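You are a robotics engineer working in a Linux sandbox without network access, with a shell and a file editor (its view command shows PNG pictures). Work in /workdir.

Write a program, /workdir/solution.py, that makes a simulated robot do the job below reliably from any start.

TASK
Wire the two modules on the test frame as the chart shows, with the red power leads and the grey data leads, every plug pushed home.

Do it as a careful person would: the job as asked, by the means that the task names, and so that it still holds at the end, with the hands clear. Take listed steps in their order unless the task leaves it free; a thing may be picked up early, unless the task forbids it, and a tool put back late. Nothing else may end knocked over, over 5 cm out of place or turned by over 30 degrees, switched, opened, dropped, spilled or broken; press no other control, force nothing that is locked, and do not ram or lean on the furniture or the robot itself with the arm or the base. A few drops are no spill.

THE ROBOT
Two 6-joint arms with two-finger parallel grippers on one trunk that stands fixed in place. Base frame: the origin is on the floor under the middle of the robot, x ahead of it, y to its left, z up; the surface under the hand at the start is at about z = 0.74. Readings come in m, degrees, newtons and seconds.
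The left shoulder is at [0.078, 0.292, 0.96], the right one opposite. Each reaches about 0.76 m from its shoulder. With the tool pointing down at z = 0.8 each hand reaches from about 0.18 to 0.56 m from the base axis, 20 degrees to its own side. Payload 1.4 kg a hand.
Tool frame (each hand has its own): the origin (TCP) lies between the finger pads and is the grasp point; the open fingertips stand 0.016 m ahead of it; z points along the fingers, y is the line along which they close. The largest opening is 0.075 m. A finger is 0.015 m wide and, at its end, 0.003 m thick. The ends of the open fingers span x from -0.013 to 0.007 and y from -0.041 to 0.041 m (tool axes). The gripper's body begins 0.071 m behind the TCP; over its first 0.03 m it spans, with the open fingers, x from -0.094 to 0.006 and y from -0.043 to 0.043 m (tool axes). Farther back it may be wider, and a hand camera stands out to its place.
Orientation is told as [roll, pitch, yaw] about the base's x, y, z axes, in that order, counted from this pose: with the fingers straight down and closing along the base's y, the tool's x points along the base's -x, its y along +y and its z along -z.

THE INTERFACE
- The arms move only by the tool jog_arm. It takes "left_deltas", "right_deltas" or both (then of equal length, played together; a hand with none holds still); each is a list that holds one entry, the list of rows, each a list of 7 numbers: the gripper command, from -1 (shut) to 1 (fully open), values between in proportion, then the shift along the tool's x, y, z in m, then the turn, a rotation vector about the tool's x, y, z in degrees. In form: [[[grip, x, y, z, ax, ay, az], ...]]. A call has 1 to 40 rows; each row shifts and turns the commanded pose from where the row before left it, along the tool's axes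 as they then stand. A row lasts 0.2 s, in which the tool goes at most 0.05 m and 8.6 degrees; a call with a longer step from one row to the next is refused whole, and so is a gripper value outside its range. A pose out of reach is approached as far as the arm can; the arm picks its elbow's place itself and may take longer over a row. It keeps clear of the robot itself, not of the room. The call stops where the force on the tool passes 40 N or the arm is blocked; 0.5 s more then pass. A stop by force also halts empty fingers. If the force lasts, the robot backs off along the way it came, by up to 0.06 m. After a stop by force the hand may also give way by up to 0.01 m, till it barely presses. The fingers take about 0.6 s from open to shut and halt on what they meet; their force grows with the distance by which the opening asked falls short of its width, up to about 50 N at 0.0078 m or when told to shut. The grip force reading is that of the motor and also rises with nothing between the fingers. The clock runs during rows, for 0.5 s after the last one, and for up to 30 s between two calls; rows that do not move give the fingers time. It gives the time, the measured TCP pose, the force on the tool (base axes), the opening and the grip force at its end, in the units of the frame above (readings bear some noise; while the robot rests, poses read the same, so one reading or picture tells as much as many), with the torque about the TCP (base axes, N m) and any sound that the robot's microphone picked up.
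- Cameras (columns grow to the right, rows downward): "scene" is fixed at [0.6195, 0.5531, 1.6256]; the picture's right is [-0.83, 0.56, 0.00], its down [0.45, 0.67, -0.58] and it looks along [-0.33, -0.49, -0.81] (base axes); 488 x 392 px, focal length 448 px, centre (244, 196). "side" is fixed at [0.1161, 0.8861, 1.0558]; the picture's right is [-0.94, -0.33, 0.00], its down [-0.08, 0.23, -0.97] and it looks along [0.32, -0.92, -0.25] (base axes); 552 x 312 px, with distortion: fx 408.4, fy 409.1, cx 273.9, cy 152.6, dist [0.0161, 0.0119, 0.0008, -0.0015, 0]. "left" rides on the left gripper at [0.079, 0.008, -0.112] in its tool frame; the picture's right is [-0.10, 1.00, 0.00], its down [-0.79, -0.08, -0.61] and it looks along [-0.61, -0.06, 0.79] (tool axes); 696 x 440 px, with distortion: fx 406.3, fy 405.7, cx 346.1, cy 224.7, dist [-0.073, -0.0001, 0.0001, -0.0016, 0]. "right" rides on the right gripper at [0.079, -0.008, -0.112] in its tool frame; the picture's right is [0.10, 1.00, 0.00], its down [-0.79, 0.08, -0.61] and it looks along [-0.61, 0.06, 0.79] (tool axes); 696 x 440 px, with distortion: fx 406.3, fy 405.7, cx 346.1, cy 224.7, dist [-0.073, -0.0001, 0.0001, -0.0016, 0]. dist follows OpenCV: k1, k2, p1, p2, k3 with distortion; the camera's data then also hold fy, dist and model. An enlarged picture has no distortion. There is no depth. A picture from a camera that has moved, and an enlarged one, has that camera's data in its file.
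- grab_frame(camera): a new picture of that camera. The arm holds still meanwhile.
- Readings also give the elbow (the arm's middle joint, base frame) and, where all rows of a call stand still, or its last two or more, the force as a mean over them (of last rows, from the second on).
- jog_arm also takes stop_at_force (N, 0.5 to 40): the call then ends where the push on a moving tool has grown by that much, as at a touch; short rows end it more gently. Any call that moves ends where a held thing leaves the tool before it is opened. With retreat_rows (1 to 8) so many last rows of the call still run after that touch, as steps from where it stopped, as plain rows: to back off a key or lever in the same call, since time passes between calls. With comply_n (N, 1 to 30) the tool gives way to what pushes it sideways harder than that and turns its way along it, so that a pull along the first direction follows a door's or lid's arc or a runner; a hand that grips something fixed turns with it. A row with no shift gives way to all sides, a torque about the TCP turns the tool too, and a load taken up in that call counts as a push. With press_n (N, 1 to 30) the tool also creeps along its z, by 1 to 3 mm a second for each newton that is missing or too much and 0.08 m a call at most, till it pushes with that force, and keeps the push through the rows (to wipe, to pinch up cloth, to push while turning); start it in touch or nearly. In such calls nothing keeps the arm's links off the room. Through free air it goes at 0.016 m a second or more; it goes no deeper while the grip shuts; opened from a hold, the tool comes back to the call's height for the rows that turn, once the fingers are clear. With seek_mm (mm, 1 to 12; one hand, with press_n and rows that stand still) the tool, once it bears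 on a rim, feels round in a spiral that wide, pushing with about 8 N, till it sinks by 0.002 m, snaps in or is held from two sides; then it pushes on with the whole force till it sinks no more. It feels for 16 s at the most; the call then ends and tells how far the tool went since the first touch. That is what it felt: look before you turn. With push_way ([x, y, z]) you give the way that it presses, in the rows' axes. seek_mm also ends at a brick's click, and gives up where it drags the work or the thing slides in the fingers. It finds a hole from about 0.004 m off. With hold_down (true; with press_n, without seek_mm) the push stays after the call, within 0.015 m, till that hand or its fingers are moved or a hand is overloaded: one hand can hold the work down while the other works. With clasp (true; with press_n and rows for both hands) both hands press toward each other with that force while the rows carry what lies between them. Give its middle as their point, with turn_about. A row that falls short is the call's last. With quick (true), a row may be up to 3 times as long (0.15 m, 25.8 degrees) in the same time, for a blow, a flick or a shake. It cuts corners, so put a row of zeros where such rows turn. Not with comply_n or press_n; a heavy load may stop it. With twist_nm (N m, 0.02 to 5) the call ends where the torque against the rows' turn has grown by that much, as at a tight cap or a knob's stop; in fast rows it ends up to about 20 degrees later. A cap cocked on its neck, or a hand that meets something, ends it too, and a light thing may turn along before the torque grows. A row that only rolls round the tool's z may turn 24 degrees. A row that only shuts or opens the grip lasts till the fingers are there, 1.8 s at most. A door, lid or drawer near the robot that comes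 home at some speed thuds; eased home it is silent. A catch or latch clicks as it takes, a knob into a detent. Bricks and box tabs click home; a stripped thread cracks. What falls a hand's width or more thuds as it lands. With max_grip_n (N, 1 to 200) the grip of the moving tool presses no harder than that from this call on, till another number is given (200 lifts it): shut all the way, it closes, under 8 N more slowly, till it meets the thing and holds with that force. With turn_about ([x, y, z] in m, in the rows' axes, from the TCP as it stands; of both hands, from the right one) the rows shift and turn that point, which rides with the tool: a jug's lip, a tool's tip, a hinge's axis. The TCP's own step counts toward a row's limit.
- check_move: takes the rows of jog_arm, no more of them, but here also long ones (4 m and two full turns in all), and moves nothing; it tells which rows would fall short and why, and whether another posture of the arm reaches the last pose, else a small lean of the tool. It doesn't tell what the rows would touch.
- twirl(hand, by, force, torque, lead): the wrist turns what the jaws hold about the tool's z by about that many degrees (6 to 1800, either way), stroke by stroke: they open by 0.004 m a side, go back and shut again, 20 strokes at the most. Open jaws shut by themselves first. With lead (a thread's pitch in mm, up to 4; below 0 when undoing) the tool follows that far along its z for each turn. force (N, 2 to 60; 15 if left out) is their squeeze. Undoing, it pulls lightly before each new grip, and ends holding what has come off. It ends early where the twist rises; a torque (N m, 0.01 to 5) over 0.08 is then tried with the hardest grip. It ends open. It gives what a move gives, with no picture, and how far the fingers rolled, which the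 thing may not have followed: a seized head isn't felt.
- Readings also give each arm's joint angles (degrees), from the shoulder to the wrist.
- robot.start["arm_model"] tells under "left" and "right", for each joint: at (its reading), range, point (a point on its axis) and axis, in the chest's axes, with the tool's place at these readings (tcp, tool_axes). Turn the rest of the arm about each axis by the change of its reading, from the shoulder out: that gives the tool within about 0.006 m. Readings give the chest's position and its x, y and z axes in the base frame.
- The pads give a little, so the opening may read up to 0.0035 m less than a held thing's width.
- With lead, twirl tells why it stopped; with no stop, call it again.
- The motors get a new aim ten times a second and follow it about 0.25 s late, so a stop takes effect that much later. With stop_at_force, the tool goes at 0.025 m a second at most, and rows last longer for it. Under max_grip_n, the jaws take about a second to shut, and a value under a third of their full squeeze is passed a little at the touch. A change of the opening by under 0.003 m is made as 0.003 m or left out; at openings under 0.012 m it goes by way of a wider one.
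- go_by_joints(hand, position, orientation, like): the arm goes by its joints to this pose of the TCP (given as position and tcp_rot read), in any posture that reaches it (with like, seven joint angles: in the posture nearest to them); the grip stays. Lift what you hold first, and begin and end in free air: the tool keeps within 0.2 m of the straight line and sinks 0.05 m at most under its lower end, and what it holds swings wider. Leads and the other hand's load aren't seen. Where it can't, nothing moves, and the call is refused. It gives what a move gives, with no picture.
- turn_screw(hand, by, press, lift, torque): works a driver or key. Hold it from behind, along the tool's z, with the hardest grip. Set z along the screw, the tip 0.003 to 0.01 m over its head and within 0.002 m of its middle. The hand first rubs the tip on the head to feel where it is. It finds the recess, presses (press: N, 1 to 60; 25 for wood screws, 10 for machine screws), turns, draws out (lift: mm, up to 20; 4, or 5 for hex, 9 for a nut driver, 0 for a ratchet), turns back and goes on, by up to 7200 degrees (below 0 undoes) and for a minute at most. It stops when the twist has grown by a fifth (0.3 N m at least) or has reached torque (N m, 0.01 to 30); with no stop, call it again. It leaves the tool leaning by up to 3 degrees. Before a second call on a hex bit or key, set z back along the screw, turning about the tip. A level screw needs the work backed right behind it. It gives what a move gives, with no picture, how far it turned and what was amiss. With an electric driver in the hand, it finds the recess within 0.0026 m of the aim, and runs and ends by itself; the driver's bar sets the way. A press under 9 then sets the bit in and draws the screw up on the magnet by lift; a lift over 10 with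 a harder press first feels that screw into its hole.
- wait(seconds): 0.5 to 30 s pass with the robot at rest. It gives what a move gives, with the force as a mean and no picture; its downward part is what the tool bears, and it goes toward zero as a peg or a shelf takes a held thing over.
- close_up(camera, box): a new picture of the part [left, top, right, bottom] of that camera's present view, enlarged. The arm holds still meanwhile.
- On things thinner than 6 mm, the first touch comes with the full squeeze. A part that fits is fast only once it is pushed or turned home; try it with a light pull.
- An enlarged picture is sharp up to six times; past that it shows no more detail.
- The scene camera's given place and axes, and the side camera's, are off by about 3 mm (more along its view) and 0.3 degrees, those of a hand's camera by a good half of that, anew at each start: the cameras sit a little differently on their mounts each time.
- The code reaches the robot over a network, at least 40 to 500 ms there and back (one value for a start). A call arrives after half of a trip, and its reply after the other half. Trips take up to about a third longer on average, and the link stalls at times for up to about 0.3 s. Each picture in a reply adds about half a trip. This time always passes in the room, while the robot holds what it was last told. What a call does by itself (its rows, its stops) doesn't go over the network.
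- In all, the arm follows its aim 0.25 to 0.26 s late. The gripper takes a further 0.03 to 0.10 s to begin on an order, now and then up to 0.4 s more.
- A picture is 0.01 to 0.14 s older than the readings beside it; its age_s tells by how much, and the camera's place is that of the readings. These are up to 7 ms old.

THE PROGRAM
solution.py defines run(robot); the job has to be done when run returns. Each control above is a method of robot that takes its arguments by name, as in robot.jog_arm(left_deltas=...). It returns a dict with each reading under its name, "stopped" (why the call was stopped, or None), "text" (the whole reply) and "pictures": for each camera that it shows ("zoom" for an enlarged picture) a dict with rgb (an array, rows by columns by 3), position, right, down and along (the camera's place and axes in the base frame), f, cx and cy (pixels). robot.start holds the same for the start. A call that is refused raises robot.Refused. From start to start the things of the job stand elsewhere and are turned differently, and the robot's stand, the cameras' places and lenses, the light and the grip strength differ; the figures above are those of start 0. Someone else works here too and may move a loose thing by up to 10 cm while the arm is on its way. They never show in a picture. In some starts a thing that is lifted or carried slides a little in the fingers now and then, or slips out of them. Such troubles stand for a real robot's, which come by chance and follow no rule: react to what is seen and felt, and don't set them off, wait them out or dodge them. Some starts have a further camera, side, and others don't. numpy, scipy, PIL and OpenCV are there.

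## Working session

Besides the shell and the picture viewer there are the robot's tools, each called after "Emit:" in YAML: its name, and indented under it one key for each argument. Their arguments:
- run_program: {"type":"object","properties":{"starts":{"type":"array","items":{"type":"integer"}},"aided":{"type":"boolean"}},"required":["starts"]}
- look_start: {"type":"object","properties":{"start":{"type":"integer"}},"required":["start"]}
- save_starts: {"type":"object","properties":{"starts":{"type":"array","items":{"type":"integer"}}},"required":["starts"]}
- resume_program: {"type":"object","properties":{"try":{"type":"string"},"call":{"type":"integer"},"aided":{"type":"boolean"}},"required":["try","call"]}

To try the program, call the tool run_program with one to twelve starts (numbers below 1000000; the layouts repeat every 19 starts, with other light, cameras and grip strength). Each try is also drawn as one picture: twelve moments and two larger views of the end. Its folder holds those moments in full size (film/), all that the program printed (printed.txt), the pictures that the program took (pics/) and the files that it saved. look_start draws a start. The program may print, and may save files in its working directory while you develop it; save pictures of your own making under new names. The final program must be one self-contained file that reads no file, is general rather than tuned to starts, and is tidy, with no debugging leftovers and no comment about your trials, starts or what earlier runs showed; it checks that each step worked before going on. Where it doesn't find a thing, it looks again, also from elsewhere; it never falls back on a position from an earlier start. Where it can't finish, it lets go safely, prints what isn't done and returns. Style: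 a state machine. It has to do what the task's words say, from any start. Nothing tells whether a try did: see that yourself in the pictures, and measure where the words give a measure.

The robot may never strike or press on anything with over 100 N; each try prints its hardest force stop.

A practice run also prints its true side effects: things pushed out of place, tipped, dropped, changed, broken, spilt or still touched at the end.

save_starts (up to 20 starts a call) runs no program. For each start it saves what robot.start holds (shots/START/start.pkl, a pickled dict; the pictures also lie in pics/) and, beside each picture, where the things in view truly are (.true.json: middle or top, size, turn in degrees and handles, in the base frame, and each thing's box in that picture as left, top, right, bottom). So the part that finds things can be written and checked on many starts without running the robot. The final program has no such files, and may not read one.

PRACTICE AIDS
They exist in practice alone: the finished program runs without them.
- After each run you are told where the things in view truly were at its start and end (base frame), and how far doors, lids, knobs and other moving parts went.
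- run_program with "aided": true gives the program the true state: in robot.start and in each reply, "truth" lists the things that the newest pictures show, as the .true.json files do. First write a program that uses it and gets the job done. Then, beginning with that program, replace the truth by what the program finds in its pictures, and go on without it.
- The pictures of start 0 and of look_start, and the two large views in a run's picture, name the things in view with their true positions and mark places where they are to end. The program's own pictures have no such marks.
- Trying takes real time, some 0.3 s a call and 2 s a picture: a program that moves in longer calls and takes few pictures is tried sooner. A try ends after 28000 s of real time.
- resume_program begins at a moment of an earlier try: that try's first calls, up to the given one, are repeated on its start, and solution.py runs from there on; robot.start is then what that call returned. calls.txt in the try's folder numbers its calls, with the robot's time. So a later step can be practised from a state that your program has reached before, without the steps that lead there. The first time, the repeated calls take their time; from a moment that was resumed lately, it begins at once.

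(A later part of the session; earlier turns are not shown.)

```bash
cd /workdir; wc -l src/*.py solution.py; cat src/90_job.py
```

```text
   102 src/10_base.py
   200 src/20_shapes.py
   182 src/30_view.py
   136 src/40_arm.py
    93 src/50_rig.py
    68 src/60_sight.py
   320 src/70_plugs.py
   130 src/80_find.py
   691 src/90_job.py
  1922 solution.py
  3844 total
# ---------------------------------------------------------------- the job

# The chart's leads, in the order of work.
WIRING = [("green OUT", "blue IN"), ("C", "green 5 V"), ("blue 5 V", "A"), ("Y", "green IN")]
SPARES = {"power": ("A", "B"), "data": ("X", "Y")}  # sockets in which a plug can wait, while they are free
OWN_HAND = {"power": "left", "data": "right"}
CONTRAST = {"power": -1, "data": 1}  # white plugs are brighter than what is behind them, black ones darker
END_FOR_END = pose(turn(X * np.pi))
RIM = 7.8 * MM  # how far from home a nose is that stands on its socket's rim
PIVOT_GRIP, FULL_GRIP = 4, 200  # newtons
TOUCH, TRIAL_PUSH, FIRM_PUSH, HARD_PUSH = 3, 12, 30, 38  # newtons
# The pushes on a plug till it snaps: force, tilt (degrees; it frees a cocked plug), and least depth to go on (mm).
PUSHES = [(TRIAL_PUSH, 0, 0.6), (FIRM_PUSH, 0, 1.2), (HARD_PUSH, 0, 2),
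          (TRIAL_PUSH, 5, 2), (HARD_PUSH, 0, 2), (TRIAL_PUSH, -10, 2), (HARD_PUSH, 0, 2)]
# How far a held plug may be from where it is thought to be (see fit_held).
PLAY = {"taken": (4, 2, 0.7), "turned": (8, 2.5, 1.2), "unplugged": (2, 1, 0.3), "seen": (6, 2, 1),
        "slipped": (36, 7, 6)}
HANG = 0.5  # the height over the table from which a lead hangs free
MOST_SETBACKS, MOST_FRESH_STARTS, MOST_RESEATS = 24, 10, 3
# For the left hand, in the test frame's axes: (orientation, place) and (pitch, place).
CALIBRATION_POSES = [((0, 0, 0), (-0.05, 0.04, 0.22)), ((0, 20, 0), (-0.04, 0.1, 0.12)),
                     ((0, -45, 0), (-0.02, 0.08, 0.12)), ((0, -45, 0), (0, -0.06, 0.12)),
                     ((0, 10, -40), (-0.02, 0.1, 0.16)), ((0, 0, 30), (-0.02, -0.05, 0.15))]
SURVEY_POSES = [(0, (-0.05, 0.27, 0.25)), (20, (-0.11, 0.19, 0.18)), (7, (-0.12, 0.36, 0.23)), (0, (0.03, 0.31, 0.25))]


class Setback(Exception):
    """A step didn't work."""


class Job:
    """The state machine. Each state is a method that gives the next one."""

    def __init__(self, robot):
        self.rig = Rig(robot)
        self.arm = self.rig.arms["left"]  # the one that is working
        self.frame = None  # the test frame's pose
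        self.calibrated = self.verified = False
        self.lead, self.plugged = WIRING[0], {}  # the lead in work; the lead in each socket
        self.loose, self.picked = [], []  # poses of the other plugs on the table; of those picked so far
        # The plug to be taken: its pose, where its lead crosses another one, and how to get at it.
        self.plug = self.tangle = self.grasp = self.sliding = None
        self.backward = False
        # The plug in the hand: its shape, its pose in the tool's axes, and how far off that may be.
        self.shape = self.held = self.play = self.in_socket = None
        # Its way: from which socket into which, the hand's yaw and least lean there, and the nose's pose at home.
        self.source = self.socket = self.yaw = self.least_lean = self.home = None
        self.slides = self.pivots = self.presented = self.surveys = self.setbacks = self.fresh_starts = 0
        self.snaps = self.pops = 0  # sounds that are accounted for
        self.reseated, self.unsure = [], []  # sockets whose plugs were plugged in anew; that aren't seen to be home

    def run(self):
        state = self.locate
        while state:
            try:
                state = state()
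            except (Setback, self.rig.robot.Refused, np.linalg.LinAlgError) as setback:
                print("Setback:", setback)
                self.setbacks += 1
                state = self.recover if self.setbacks <= MOST_SETBACKS + 3 else self.let_go
        undone = [f"the lead from {first} to {second}" for first, second in self.open_leads]
        undone += [f"the plug in {socket} isn't seen to be home" for socket in self.unsure]
        undone += [] if self.verified else ["the last check of the plugs"]
        print("Not done: " + "; ".join(undone) if undone else "All leads are plugged in.")

    # ---- helpers

    @property
    def open_leads(self):
        return [lead for lead in WIRING if any(self.plugged.get(socket) != lead for socket in lead)]

    @property
    def used(self):
        """The sockets that the lead in work is plugged into."""
        return [socket for socket, lead in self.plugged.items() if lead == self.lead]

    @property
    def missing(self):
        return [socket for socket in self.lead if socket not in self.plugged]

    @property
    def kind(self):
        return SOCKETS[self.lead[0]][0]

    @property
    def terrain(self):
        return Terrain(self.frame, self.plugged, self.loose)

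    @property
    def target(self):
        """The pose of the plug to be taken; end for end, if the hand can only take it backward."""
        return self.plug @ END_FOR_END if self.backward else self.plug

    @property
    def nose(self):
        return place_of(self.held @ NOSE_TIP)

    @property
    def miss(self):
        """The step from where the nose's tip is at home, as last seen, to where it is."""
        return step_between(self.home, self.arm.tool @ self.held @ NOSE_TIP)

    @property
    def snapped(self):
        return self.rig.heard.count("snap") > self.snaps

    def check(self, stopped):
        """Raises a setback if a move was stopped."""
        if stopped:
            raise Setback(stopped)

    def check_hold(self):
        if abs(self.arm.opening + 1 * MM - self.shape.width) > 2.5 * MM:
            raise Setback("the plug isn't held by its faces")

    def travel(self, goal, clearance, stride=0.03):
        """Takes the hand to a pose, passing over everything by the clearance."""
        arm, terrain = self.arm, self.terrain
        points = hand_points(round(arm.opening, 3))[::3]
        if self.held is not None:
            points = np.vstack([points, apply(self.held, self.shape.corners)])
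        start = arm.tool
        lowest = max(start[2, 3], goal[2, 3])
        for level in lowest + np.arange(0, max(TABLE_Z + 0.26 - lowest, 0.001), 0.012):
            ends = [shift(0, 0, level - end[2, 3]) @ end for end in (start, goal)]
            if all(terrain.clearance(apply(between(*ends, part), points) - Z * clearance) > 2 * MM
                   for part in np.linspace(0, 1, 11)):
                break
        self.check(self.rig.sweep(arm, ends[0], *self.over_other_end(*ends), ends[1], goal, stride=stride))
        if gap(arm.tool, goal)[0] > 0.04:
            raise Setback("the hand doesn't get to its place")

    def over_other_end(self, start, goal):
        """Where a held plug has to pass high over its lead's other end, so that the cable can't wind round the hand."""
        poses = []
        for socket in self.used if self.held is not None else ():
            end = place_of(seat(self.frame, socket, 0))
            if (start[1, 3] - end[1]) * (goal[1, 3] - end[1]) < 0:
                x = min((start[0, 3] + goal[0, 3]) / 2, end[0] - 0.04)
                poses = [pose(tool[:3, :3], (x, end[1] + 0.05 * np.sign(tool[1, 3] - end[1]), TABLE_Z + 0.2))
                         for tool in (start, goal)]
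        return poses

    def take_over(self, arm):
        """Makes this the working arm, with the other one out of its way."""
        if self.arm is not arm:
            self.travel(resting_pose(self.arm, self.frame[1, 3]), 0.12, 0.04)
            self.arm = arm

    def sight_frame(self):
        """Refits the arm's errors with a look at the test frame; gives the view, and whether the frame showed well."""
        view = self.rig.look(self.arm)
        fit = fit_frame(view, self.frame, self.arm.doubt(self.frame))
        seen = fit is not None and fit.support > 0.6 and fit.amount > 20
        if seen:
            self.arm.learn(view, fit, self.frame)
            view.pose = self.arm.camera
        return view, seen

    def look_at_held(self):
        return self.rig.look(self.arm, cube(apply(self.arm.tool @ self.held, Z * 2 * MM), 28))

    def sight_held(self, *tools):
        """Refits the held plug's pose from here and from these poses, whose backgrounds blend away."""
        self.check_hold()
        arm, views, contrast = self.arm, [self.look_at_held()], CONTRAST[self.kind]
        for tool in tools:
            self.check(self.rig.move(arm, tool))
            views.append(self.look_at_held())
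        view = views[-1]
        view.rgb = (np.max if contrast > 0 else np.min)([each.rgb for each in views], axis=0)
        outline = functools.partial(self.shape.outline, contrast=contrast * bool(tools))
        fit = fit_held(view, outline, arm.tool, self.held, self.play)
        if fit is not None and fit.support < 0.85:
            slipped = fit_held(view, outline, arm.tool, self.held, PLAY["slipped"])
            fit = fit if merit(fit) > 0.8 * merit(slipped) else slipped
        if fit is None or fit.support < (0.48 if tools else 0.6):
            raise Setback("the plug in the hand can't be made out")
        self.held, self.play = inverse(arm.tool) @ fit.pose, PLAY["seen"]

    def sight_socket(self):
        """Looks past the held plug for where its nose's tip is at home."""
        view = self.look_at_held()
        for hull in self.shape.hulls:
            view.block(apply(self.arm.tool @ self.held, hull), 8)
        fit = fit_frame(view, self.frame, self.arm.doubt(self.frame))
        if fit is not None and fit.support > 0.4:
            self.home = seat(fit.pose, self.socket, self.yaw) @ NOSE_TIP

    def nose_to(self, spot, height):
        """Brings the nose's tip to this height over a spot of the socket's rim, upright if the arm allows."""
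        arm, tip = self.arm, self.home @ shift(*spot, -RIM - height)
        in_hand = inverse(self.held @ NOSE_TIP)
        reading = arm.aim(tip @ in_hand, arm.joints)[0]
        easing = arm.eased(reading, arm.joints)[0][:3, :3] @ reading[:3, :3].T
        self.check(self.rig.move(arm, pose(easing @ tip[:3, :3], place_of(tip)) @ in_hand, stride=0.003))

    def hover(self, spot):
        """Steers the nose's tip by sight till it is just over this spot."""
        self.nose_to(spot, 6 * MM)
        self.nose_to(spot, 3 * MM)
        for _ in range(5):
            self.nose_to(spot, 2.5 * MM)
            self.sight_socket()
            if (np.abs(self.miss[3:5] - spot) < (0.8 * MM, 0.5 * MM)).all():
                break

    def push(self, force, height=4 * MM, tilt=0.0):
        """Lowers the nose toward this height over home and pushes; gives the height at which it is seen to rest."""
        self.rig.press(self.arm, self.nose, max(0.0, -self.miss[5] - height), force, tilt)
        self.sight_socket()
        return -self.miss[5]

    def pull(self):
        """Draws the gripped plug straight up, pulling harder while it sticks; gives whether it came."""
        arm, start = self.arm, self.arm.tool
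        for _ in range(4):
            self.rig.move(arm, shift(0, 0, 0.025) @ arm.tool, stride=0.003)
            self.check_hold()
            if gap(start, arm.tool)[0] > 16 * MM:
                return True
        return False

    def settle_on_rim(self):
        """Moves the held plug's pose along the line of sight till its nose stands on the rim."""
        sight = unit(self.nose - self.arm.mount[:3, 3])
        sinking = (inverse(self.home) @ self.arm.tool)[2, :3] @ sight
        self.held = pose(place=sight * (-RIM - self.miss[5]) / sinking) @ self.held

    def sight_seated(self, socket):
        """The widest gap under the plug in a socket, as this hand's camera sees it; None if no plug shows."""
        kind, home = SOCKETS[socket][0], seat(self.frame, socket, 0)
        view = self.rig.look(self.arm, cube(place_of(home), 60))
        for other in self.plugged:
            view.block(apply(seat(self.frame, other, 0), box_corners(-8, 8, -14, 14, -24, 12)), 4)
        frame = fit_frame(view, self.frame, self.arm.doubt(self.frame))
        if frame is not None and frame.support > 0.4:
            home = seat(frame.pose, socket, 0)
        fit = fit_seated(self.rig.look(self.arm, cube(place_of(home), 25)), kind, home)
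        return widest_gap(kind, home, fit.pose) if fit.support > 0.65 else None

    def find_plugs(self, arm, count):
        """Looks over the arm's side of the table from one place after another till so many loose plugs are known."""
        shape, plugs = SHAPES[self.kind, False], self.loose
        for pitch, place in SURVEY_POSES:
            place = apply(self.frame, np.multiply(place, (1, SIDE[arm.hand], 1)))
            tool = pose(tool_axes(0, pitch, 0), (max(place[0], 0.22), *place[1:]))
            if arm.eased(arm.aim(tool)[0], arm.rest)[2] < 0:
                continue
            self.take_over(arm)
            arm.grip = -1.0
            self.travel(tool, 0.12, 0.04)
            spots = plug_spots(self.sight_frame()[0], self.kind, self.frame, Terrain(self.frame, self.plugged))
            for spot in spots[:count + 3]:
                if all(np.linalg.norm(spot - place_of(plug)) > 17 * MM for plug in plugs):
                    found = plug_at(self.rig.look(arm, cube(spot, 28)), shape, spot)
                    if found is not None and all(gap(found, plug)[0] > 12 * MM for plug in plugs):
                        plugs.append(found)
                if len(plugs) == count:
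                    return

    def best_seat(self, arm, socket, edgewise):
        """The least lean at which the arm reaches the socket, and the hand's yaw for it."""
        yaws = (-90 * SIDE[arm.hand], 90 * SIDE[arm.hand]) if edgewise else (0,)
        return min(((least_lean(arm, seat(self.frame, socket, yaw)), yaw) for yaw in yaws), key=lambda way: way[0])

    def leans_too_far(self):
        """Whether the held plug can't be pushed in, as it would turn or the hand's camera meet the robot's body."""
        tool = seat(self.frame, self.socket, self.yaw) @ inverse(self.held)
        cramped = Terrain().room_for(tool, self.shape.width) < 4 * MM
        return lean_of(self.held) > max(self.least_lean + 12 * DEG, 0 if cramped else 42 * DEG)

    def set_grip(self, force):
        """Has the shut fingers press with this force."""
        self.rig.jog(self.arm, [STILL] * 5, max_grip_n=force)

    # ---- states

    def locate(self):
        """Finds the test frame with the scene camera, or else with a hand's camera."""
        rig = self.rig
        for arm in rig.arms.values():
            self.arm = arm
            self.check(rig.sweep(arm, resting_pose(arm, 0), stride=0.04))
        view = View(rig.picture("scene"))
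        rough = find_frame(view)
        if rough is not None:
            view = View(rig.picture("scene", view.box_round(apply(rough, box_corners(-70, 140, -180, 180, 0, 40)))))
            fit = fit_frame(view, rough, spread((0.3, 0.3, 2), (8, 8, 2)))
            if fit is not None and fit.support > 0.75:
< truncated lines 303-416 >
...   rig, arm = self.rig, self.arm
        self.slides += 1
        (tool, way), force = self.sliding, min(TOUCH + self.surveys - 1, 2 * TOUCH)
        arm.grip = -1.0
        self.travel(shift(0, 0, 0.012) @ tool, 0.01, 0.02)
        self.check(rig.move(arm, shift(0, 0, 0.004) @ tool, stride=0.004))
        self.check(rig.move(arm, tool, stride=0.004))
        down = (arm.tool[:3, :3].T @ -Z).tolist()
        self.check(rig.jog(arm, [STILL] * 3, press_n=force, push_way=down))
        start = place_of(arm.tool)
        for _ in range(3):
            rest = (start + way - place_of(arm.tool)) * (1, 1, 0)
            if np.linalg.norm(rest) > 6 * MM:
                self.check(rig.move(arm, pose(place=rest) @ arm.tool, stride=0.005, press_n=force, push_way=down))
        self.plug = pose(place=(place_of(arm.tool) - start) * (1, 1, 0)) @ self.plug
        self.check(rig.move(arm, shift(0, 0, 0.02) @ arm.tool, stride=0.005))
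        return self.inspect

    def take(self):
        """Looks again from just above, closes the fingers on the plug and lifts it."""
        rig, arm, grasp = self.rig, self.arm, self.grasp
        arm.grip = float(grasp.opening / 0.0375 - 1)
        self.travel(shift(0, 0, 0.022) @ grasp.tool, 0.005, 0.02)
        view = rig.look(arm, cube(place_of(self.plug), 26))
        tries = [self.plug @ pose(turn(X * angle * DEG)) for angle in (-4, 0, 4)]
        outline = SHAPES[self.kind, False].outline
        fit = fit_plug(view, outline, tries, 6, level_spread(self.plug, 3, 5, 5, 0.5), self.plug)
        hidden = self.terrain.hides(view.eye, cube(place_of(self.plug) + 7 * MM * Z, 6)).mean()
        if hidden < 0.5 and fit is not None and fit.support > 0.55:
            self.plug = fit.pose
        elif not hidden:
            raise Setback("the plug isn't where it was seen")
        grasp = plan_grasp(arm, self.terrain, self.target, self.kind)
        if grasp is None or grasp.shape is not self.grasp.shape:
            grasp = Grasp(self.target, self.kind, *self.grasp.way)
        self.grasp = grasp
        self.check(rig.move(arm, shift(0, 0, 0.016) @ grasp.tool, shift(0, 0, 0.003) @ grasp.tool, stride=0.006))
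        rig.move(arm, grasp.tool, stride=0.003, stop_at_force=10)
        rig.set_opening(arm, 0, max_grip_n=FULL_GRIP)
        self.shape = grasp.shape
        self.check_hold()
        self.held, self.play = inverse(arm.tool) @ grasp.plug, PLAY["taken"]
        self.check(rig.move(arm, shift(0, 0, 0.025) @ arm.tool))
        if self.backward:
            return self.lay_out
        hidden = (PLATFORM[1] + 15) * MM - arm.camera[0, 3]
        if hidden > 0:
            self.travel(shift(hidden, 0, 0.02) @ arm.tool, 0.01, 0.01)
        self.sight_held()
        return self.assign if self.tangle is None else self.lay_out

    def assign(self):
        """Picks the socket for the plug in the hand.

        A lead's first plug goes to a socket on the hand's own side, so that the other one isn't dragged up to
        the test frame. Where the hand doesn't reach the chart's socket, the plug waits in a spare one.
        """
        sockets = self.missing[::-1] if self.used else self.missing
        sockets += [socket for socket in SPARES[self.kind] if socket not in self.plugged]
        if not self.used:
            sockets.sort(key=lambda socket: SOCKETS[socket][1][1] * SIDE[self.arm.hand] < 60)
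        for socket in sockets:
            self.least_lean, self.yaw = self.best_seat(self.arm, socket, self.shape.edgewise)
            if self.least_lean <= 32 * DEG:
                self.socket = socket
                return self.pivot if self.leans_too_far() else self.present
        raise Setback("the hand reaches no socket for its plug")

    def pivot(self):
        """Turns the lightly held plug in the fingers, by its nose against the side of a box."""
        rig, arm = self.rig, self.arm
        wanted = max(self.least_lean, 16 * DEG) + (2 - 7 * self.pivots) * DEG  # further after one that fell short
        plan = plan_pivot(arm, self.terrain, self.frame, self.shape, self.held, wanted)
        self.pivots += 1
        if plan is None or self.pivots > 3:
            raise Setback("the plug can't be turned in the hand")
        free, resting, turned = plan
        self.travel(shift(0, 0, 0.04) @ free[0], 0.012, 0.02)
        self.check_hold()
        self.sight_frame()
        self.check(rig.move(arm, shift(0, 0, 0.006) @ free[0], stride=0.006))
        self.set_grip(PIVOT_GRIP)
        self.check(rig.move(arm, free[0], stride=0.003))
        arm.command = arm.reading
        for tool in free[1:] + [tool @ shift(3 * MM, 0, -0.5 * MM) for tool in resting + resting[-1:]]:
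            self.check(rig.move(arm, tool, stride=0.003, swing=2 * DEG))
        away = 0.003 * self.frame[:3, 0]
        self.check(rig.follow(arm, [arm.command, pose(place=away) @ arm.reading], 0.01, 5 * DEG))
        self.set_grip(FULL_GRIP)
        self.held, self.play = turned, PLAY["turned"]
        self.check(rig.move(arm, pose(place=away + 0.004 * Z) @ arm.tool, pose(place=away + 0.045 * Z) @ arm.tool))
        return self.present

    def present(self):
        """Brings the plug over its socket, and checks how it stands in the fingers."""
        self.presented += 1
        if self.presented > 4:
            raise Setback("the plug doesn't go in")
        self.check_hold()
        tool = seat(self.frame, self.socket, self.yaw) @ inverse(self.held)
        back = unit(tool[:3, 0] * (1, 1, 0))
        hovers = [pose(place=(back * away + Z * up) * MM) @ tool for away, up in ((10, 40), (22, 20), (0, 26))]
        self.travel(hovers[0], 0.012, 0.02)
        self.sight_frame()
        self.sight_held(*hovers[1:])
        if barely_held(self.shape, self.held):
            raise Setback("the fingers hold too little of the plug")
        return self.pivot if self.leans_too_far() else self.feel

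    def feel(self):
        """Sets the nose on the rim beside the hole, which tells how far from the camera it is.

        A nose that skids has turned in the fingers. One that stays high may stand on its own lead's loose end.
        """
        self.home, self.snaps = seat(self.frame, self.socket, self.yaw) @ NOSE_TIP, self.rig.heard.count("snap")
        self.nose_to((6 * MM, 0), 5 * MM)
        over_rim = self.push(TOUCH, 0) - RIM
        if abs(over_rim) < 5 * MM and self.miss[3] > -2 * MM:
            self.settle_on_rim()
            return self.brush if self.socket in self.reseated else self.insert
        self.play = PLAY["slipped"]
        self.check(self.rig.move(self.arm, shift(0, 0, 0.012) @ self.arm.tool, stride=0.004))
        return self.lay_out if over_rim > 9 * MM and not self.used else self.present

    def brush(self):
        """Takes the nose round the hole, just over the rim, to push cables out of the plug's way."""
        reach = (7 + 3 * self.reseated.count(self.socket)) * MM
        for corner in ((1, 0), (1, 1), (-1, 1), (-1, -1), (1, -1), (1, 0)):
            self.nose_to(np.multiply(corner, reach), 1 * MM)
        return self.insert

    def insert(self):
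        """Sets the nose into the hole by sight and pushes the plug home."""
        rims = []
        for _ in range(5):
            self.hover(likeliest_hole(rims))
            for force, tilt, depth in PUSHES:
                height = self.push(force, tilt=tilt * DEG)
                if self.snapped:
                    return self.press_home if force < FIRM_PUSH or height > 0.4 * MM else self.release
                if height > RIM - depth * MM or (np.abs(self.miss[3:5] - HOLE) > 2 * MM).any():
                    break
            if abs(height - RIM) > 2 * MM:
                break
            if height > RIM + 0.4 * MM:
                self.settle_on_rim()
            rims.append(self.miss[3:])
        return self.present if self.pull() else self.release

    def press_home(self):
        """Pushes on a plug that has snapped a little short of home."""
        self.push(FIRM_PUSH)
        return self.release

    def release(self):
        """Lets go of the seated plug and draws back from it, going aside where its cable holds the hand."""
        rig, arm = self.rig, self.arm
        self.plugged[self.socket], self.held, self.surveys = self.lead, None, 0
        rig.set_opening(arm, self.shape.width + 16 * MM)
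        back = unit(arm.tool[:3, 0] * (1, 1, 0))
        low = pose(place=0.035 * (back + Z)) @ arm.tool
        self.check(rig.move(arm, pose(place=0.01 * (back + Z)) @ arm.tool, low))
        away = np.sign(sum(SOCKETS[self.socket][1][1] - SOCKETS[socket][1][1] for socket in self.used) or 1) * Y
        for aside in (0 * Y, 0.09 * away, 0.09 * back, -0.09 * away):
            if aside.any():
                rig.move(arm, shift(0, 0, 0.02) @ low, pose(place=aside + 0.02 * Z) @ low, stop_at_force=25)
            if not rig.move(arm, pose(place=aside + 0.02 * back + 0.11 * Z) @ low, stride=0.005, stop_at_force=20):
                break
        return self.choose

    def grip(self):
        """Closes the fingers on the plug in the source socket, with the hand that best reaches where it has to go."""
        rig, sockets = self.rig, {self.source, self.socket or self.source}
        leans = {hand: max(self.best_seat(rig.arms[hand], socket, False)[0] for socket in sockets) for hand in HANDS}
        arm = rig.arms[min(leans, key=lambda hand: leans[hand] - SOCKETS[self.source][1][1] * MM * SIDE[hand] / 4)]
        self.take_over(arm)
        self.least_lean, self.shape, self.yaw = leans[arm.hand], SHAPES[self.kind, False], 0
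        home = seat(self.frame, self.source, 0)
        tool = home @ inverse(upright_grip(max(self.least_lean + 3 * DEG, 20 * DEG)))
        arm.grip = float((self.shape.width + 16 * MM) / 0.0375 - 1)
        self.travel(shift(-0.03, 0, 0.012) @ tool, 0.06)
        self.sight_frame()
        self.check(rig.move(arm, shift(0, 0, 0.002) @ tool, stride=0.006))
        self.check(rig.move(arm, tool))
        rig.set_opening(arm, 0, max_grip_n=FULL_GRIP)
        if arm.opening < 8 * MM:
            del self.plugged[self.source]
            self.loose = []
        self.check_hold()
        self.in_socket = inverse(arm.tool) @ home
        return self.unplug

    def unplug(self):
        """Pulls the gripped plug out of its socket."""
        pops = self.rig.heard.count("pop")
        if not self.pull():
            raise Setback("the plug doesn't come out")
        self.pops += self.rig.heard.count("pop") > pops
        self.held, self.play, self.backward = self.in_socket, PLAY["unplugged"], False
        del self.plugged[self.source]
        return self.present if self.socket else self.lay_out

    def lay_out(self):
        """Lifts the held plug till its lead hangs free, and lays the other end down on the open table.

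        A lead that lies across another one is drawn straight up from there, so that the other one stays.
        """
        rig, arm = self.rig, self.arm
        tangled = self.tangle is not None
        x, y = open_spot(self.frame, SIDE[arm.hand], by_likeness(self.plug, self.loose)[1:] if tangled else self.loose)
        start, top = (self.tangle, self.tangle) if tangled else (arm.tool[:2, 3], (x, y))
        path = [(min(start[0], 0.55), start[1], 0.2), (min(top[0], 0.5), top[1], HANG), (x, y, HANG),
                (x, y, 0.28), (x + 0.15, y, 0.12)]
        path = [pose(tool_axes(0, -30, 0), place + TABLE_Z * Z) for place in path]
        self.check(rig.move(arm, shift(0, 0, 0.05) @ arm.tool))
        self.check(rig.sweep(arm, *path[:3], stride=0.015))
        rig.robot.wait(seconds=3)
        self.check(rig.sweep(arm, *path[3:], stride=0.01))
        self.check_hold()
        self.tangle = None
        return self.lay_down if self.backward else self.assign

    def verify(self):
        """Looks whether every plug is home; one that isn't, or that sits on a cable, is plugged in anew."""
        self.unsure = []
        for socket in sorted(self.plugged, key=lambda socket: SOCKETS[socket][1][1] * SIDE[self.arm.hand] < 0):
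            x, y, _ = np.array(SOCKETS[socket][1]) * MM
            self.take_over(self.rig.arms["left" if y > 0 else "right"])
            self.arm.grip, gaps = -1.0, []
            for back, aside in ((0.09, 0.05), (0.09, -0.05), (0.08, 0)):
                self.travel(self.frame @ pose(tool_axes(0, -10, 0), (x - back, y + aside * np.sign(y), 0.2)), 0.1, 0.04)
                gaps += [each for each in [self.sight_seated(socket)] if each is not None]
                if gaps and np.mean(gaps) < 1.2 * MM:
                    break
            if gaps and np.mean(gaps) < 1.5 * MM:
                continue
            if self.reseated.count(socket) < MOST_RESEATS:
                self.reseated.append(socket)
                self.lead, self.source, self.socket = self.plugged[socket], socket, socket
                return self.grip
            self.unsure.append(socket)
        self.pops, self.verified = self.rig.heard.count("pop"), not self.open_leads
        return self.choose

    def recover(self):
        """Gets the hand clear after a setback."""
        rig, arm = self.rig, self.arm
        self.set_grip(FULL_GRIP)
        if self.held is not None and arm.opening > 8 * MM:
            rig.move(arm, shift(0, 0, 0.03) @ arm.tool)
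            return self.lay_down
        self.held = None
        if arm.opening > 3 * MM:
            rig.set_opening(arm, arm.opening + 12 * MM)
        rig.move(arm, shift(0, 0, max(0.0, min(0.05, 0.95 - arm.tool[2, 3]))) @ arm.tool)
        return self.choose

    def lay_down(self):
        """Lays the plug in the hand on a free part of the table."""
        rig, arm = self.rig, self.arm
        liked = (0.5 if self.backward else 0.3, arm.tool[1, 3])
        tool = free_place(arm, self.terrain, self.frame, self.shape, self.held, self.used, self.loose, liked)
        if tool is None:
            raise Setback("there is no room to lay the plug down")
        self.travel(shift(0, 0, 0.01) @ tool, 0.03)
        rig.move(arm, tool, stride=0.003, stop_at_force=8)
        self.held = None
        rig.set_opening(arm, arm.opening + 16 * MM)
        self.check(rig.move(arm, shift(-0.02, 0, 0.05) @ arm.tool))
        return self.choose

    def finish(self):
        """Takes the hand away from the work."""
        if self.frame is not None:
            self.travel(resting_pose(self.arm, self.frame[1, 3]), 0.12, 0.04)

    def let_go(self):
        """Gives up: lowers a held plug till it touches something, opens the fingers and lifts the hand."""
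        rig, arm = self.rig, self.arm
        if self.held is not None:
            rig.move(arm, shift(0, 0, TABLE_Z + 0.03 - arm.tool[2, 3]) @ arm.tool, stride=0.005, stop_at_force=10)
        rig.set_opening(arm, arm.opening + 16 * MM)
        rig.move(arm, shift(0, 0, max(0.0, TABLE_Z + 0.2 - arm.tool[2, 3])) @ arm.tool, stop_at_force=20)


def run(robot):
    Job(robot).run()
```

```bash
cd /workdir; sed -n 300,420p src/90_job.py
```

```text
                self.frame = levelled(fit.pose, view.eye)
                return self.calibrate
        raise Setback("the test frame isn't to be seen")

    def calibrate(self):
        """Learns how each arm's readings differ from the truth."""
        rig = self.rig
        for arm in rig.arms.values():
            self.take_over(arm)
            if arm.opening < 0.07:
                rig.set_opening(arm, 0.075)
            view = rig.look(arm, apply(arm.tool, box_corners(-20, 10, -62, 62, -20, 20)), blocking=False)
            arm.mount = inverse(fit_fingers(view, arm).pose) @ arm.camera
            arm.grip, side = -1.0, SIDE[arm.hand]
            for (roll, pitch, yaw), (x, y, z) in CALIBRATION_POSES:
                self.travel(self.frame @ pose(tool_axes(roll, pitch, yaw * side), (x, y * side, z)), 0.02, 0.04)
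                self.sight_frame()
        self.calibrated = True
        return self.choose

    def choose(self):
        """Decides what to do next."""
        self.slides = self.pivots = self.presented = 0
        if self.setbacks > MOST_SETBACKS or self.verified:
            return self.finish
        if not self.calibrated:
            return self.locate
        if not self.open_leads or self.rig.heard.count("pop") > self.pops:
            return self.verify
        if self.lead not in self.open_leads:
            self.lead = self.open_leads[0]
        if len(self.used) < 2:
            return self.survey
        self.source, self.socket = min(itertools.product(self.used, self.missing),
                                       key=lambda way: gap(*(seat(self.frame, socket, 0) for socket in way))[0])
        return self.grip

    def survey(self):
        """Finds the loose plugs of the lead's kind, and picks the one to take."""
        count = 4 - sum(SOCKETS[socket][0] == self.kind for socket in self.plugged)
        before, plugs, own = self.loose, [], self.rig.arms[OWN_HAND[self.kind]]
        self.loose = plugs
        self.find_plugs(own, count)
        if not plugs or self.used and loose_end(plugs, before, count) is None:
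            self.find_plugs(self.rig.other(own), count)
        self.surveys += 1
        if self.used:
            pick = loose_end(plugs, before, count)
            if pick is None or self.surveys > 2:
                return self.start_over
        elif plugs:
            pick = int(np.argmin([gap(plug, seat(self.frame, self.lead[0], 0))[0] + 0.3 * (plug[0, 2] > 0)
                                  + sum(gap(plug, other)[0] < 10 * MM for other in self.picked) for plug in plugs]))
        else:
            raise Setback(f"no loose {self.kind} plug is to be seen")
        self.plug = plugs.pop(pick)
        self.tangle = None if self.used else crossing(self.plug, plugs)
        self.picked.append(self.plug)
        self.take_over(self.rig.arms["left" if self.plug[1, 3] > -0.08 * SIDE[OWN_HAND[self.kind]] else "right"])
        return self.inspect

    def inspect(self):
        """Takes a close look at the plug and plans the grasp."""
        arm, terrain, shape = self.arm, self.terrain, SHAPES[self.kind, False]
        place, heading = place_of(self.plug), attitude(self.plug)[0]
        tool = viewpoint(arm, terrain, place, np.clip(wrapped(heading - np.pi), -60 * DEG, 60 * DEG))
        if tool is None:
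            return self.pass_over
        arm.grip = 1.0
        self.travel(tool, 0.05)
        view = self.rig.look(arm, cube(place, 32))
        fit = fit_lying(view, shape, place, heading + np.arange(-24, 25, 12) * DEG)
        if fit is not None and fit.support < 0.8:
            fit = max(fit, fit_lying(view, shape, place, ALL_HEADINGS) or fit, key=merit)
        if fit is None or fit.support < 0.6:
            raise Setback("the plug isn't where it was seen")
        self.plug = fit.pose
        tether = [place_of(seat(self.frame, socket, 0)) for socket in self.used]
        for backward in (False,) if self.used else (False, True):
            self.backward = backward
            self.grasp = plan_grasp(arm, terrain, self.target, self.kind)
            if self.grasp:
                return self.take
            self.sliding = self.slides < 3 and plan_slide(arm, terrain, self.target, self.kind, tether)
            if self.sliding:
                return self.slide
        return self.pass_over

    def pass_over(self):
        """Gives up on a plug that the hand can't get at."""
        if self.used:
            return self.start_over
        raise Setback("the hand can't get at the plug")

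    def start_over(self):
        """Has the lead unplugged and laid out anew, as its loose end can't be told or taken."""
        self.source, self.socket, self.tangle = self.used[0], None, None
        self.fresh_starts += 1
        if self.fresh_starts > MOST_FRESH_STARTS:
            return self.finish
        return self.grip

    def slide(self):
        """Slides a hemmed-in plug out into the open under the shut fingertips, pressing harder after failures."""
        rig, arm = self.rig, self.arm
        self.slides += 1
        (tool, way), force = self.sliding, min(TOUCH + self.surveys - 1, 2 * TOUCH)
        arm.grip = -1.0
        self.travel(shift(0, 0, 0.012) @ tool, 0.01, 0.02)
        self.check(rig.move(arm, shift(0, 0, 0.004) @ tool, stride=0.004))
        self.check(rig.move(arm, tool, stride=0.004))
        down = (arm.tool[:3, :3].T @ -Z).tolist()
        self.check(rig.jog(arm, [STILL] * 3, press_n=force, push_way=down))
        start = place_of(arm.tool)
        for _ in range(3):
            rest = (start + way - place_of(arm.tool)) * (1, 1, 0)
            if np.linalg.norm(rest) > 6 * MM:
                self.check(rig.move(arm, pose(place=rest) @ arm.tool, stride=0.005, press_n=force, push_way=down))
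        self.plug = pose(place=(place_of(arm.tool) - start) * (1, 1, 0)) @ self.plug
        self.check(rig.move(arm, shift(0, 0, 0.02) @ arm.tool, stride=0.005))
        return self.inspect
```

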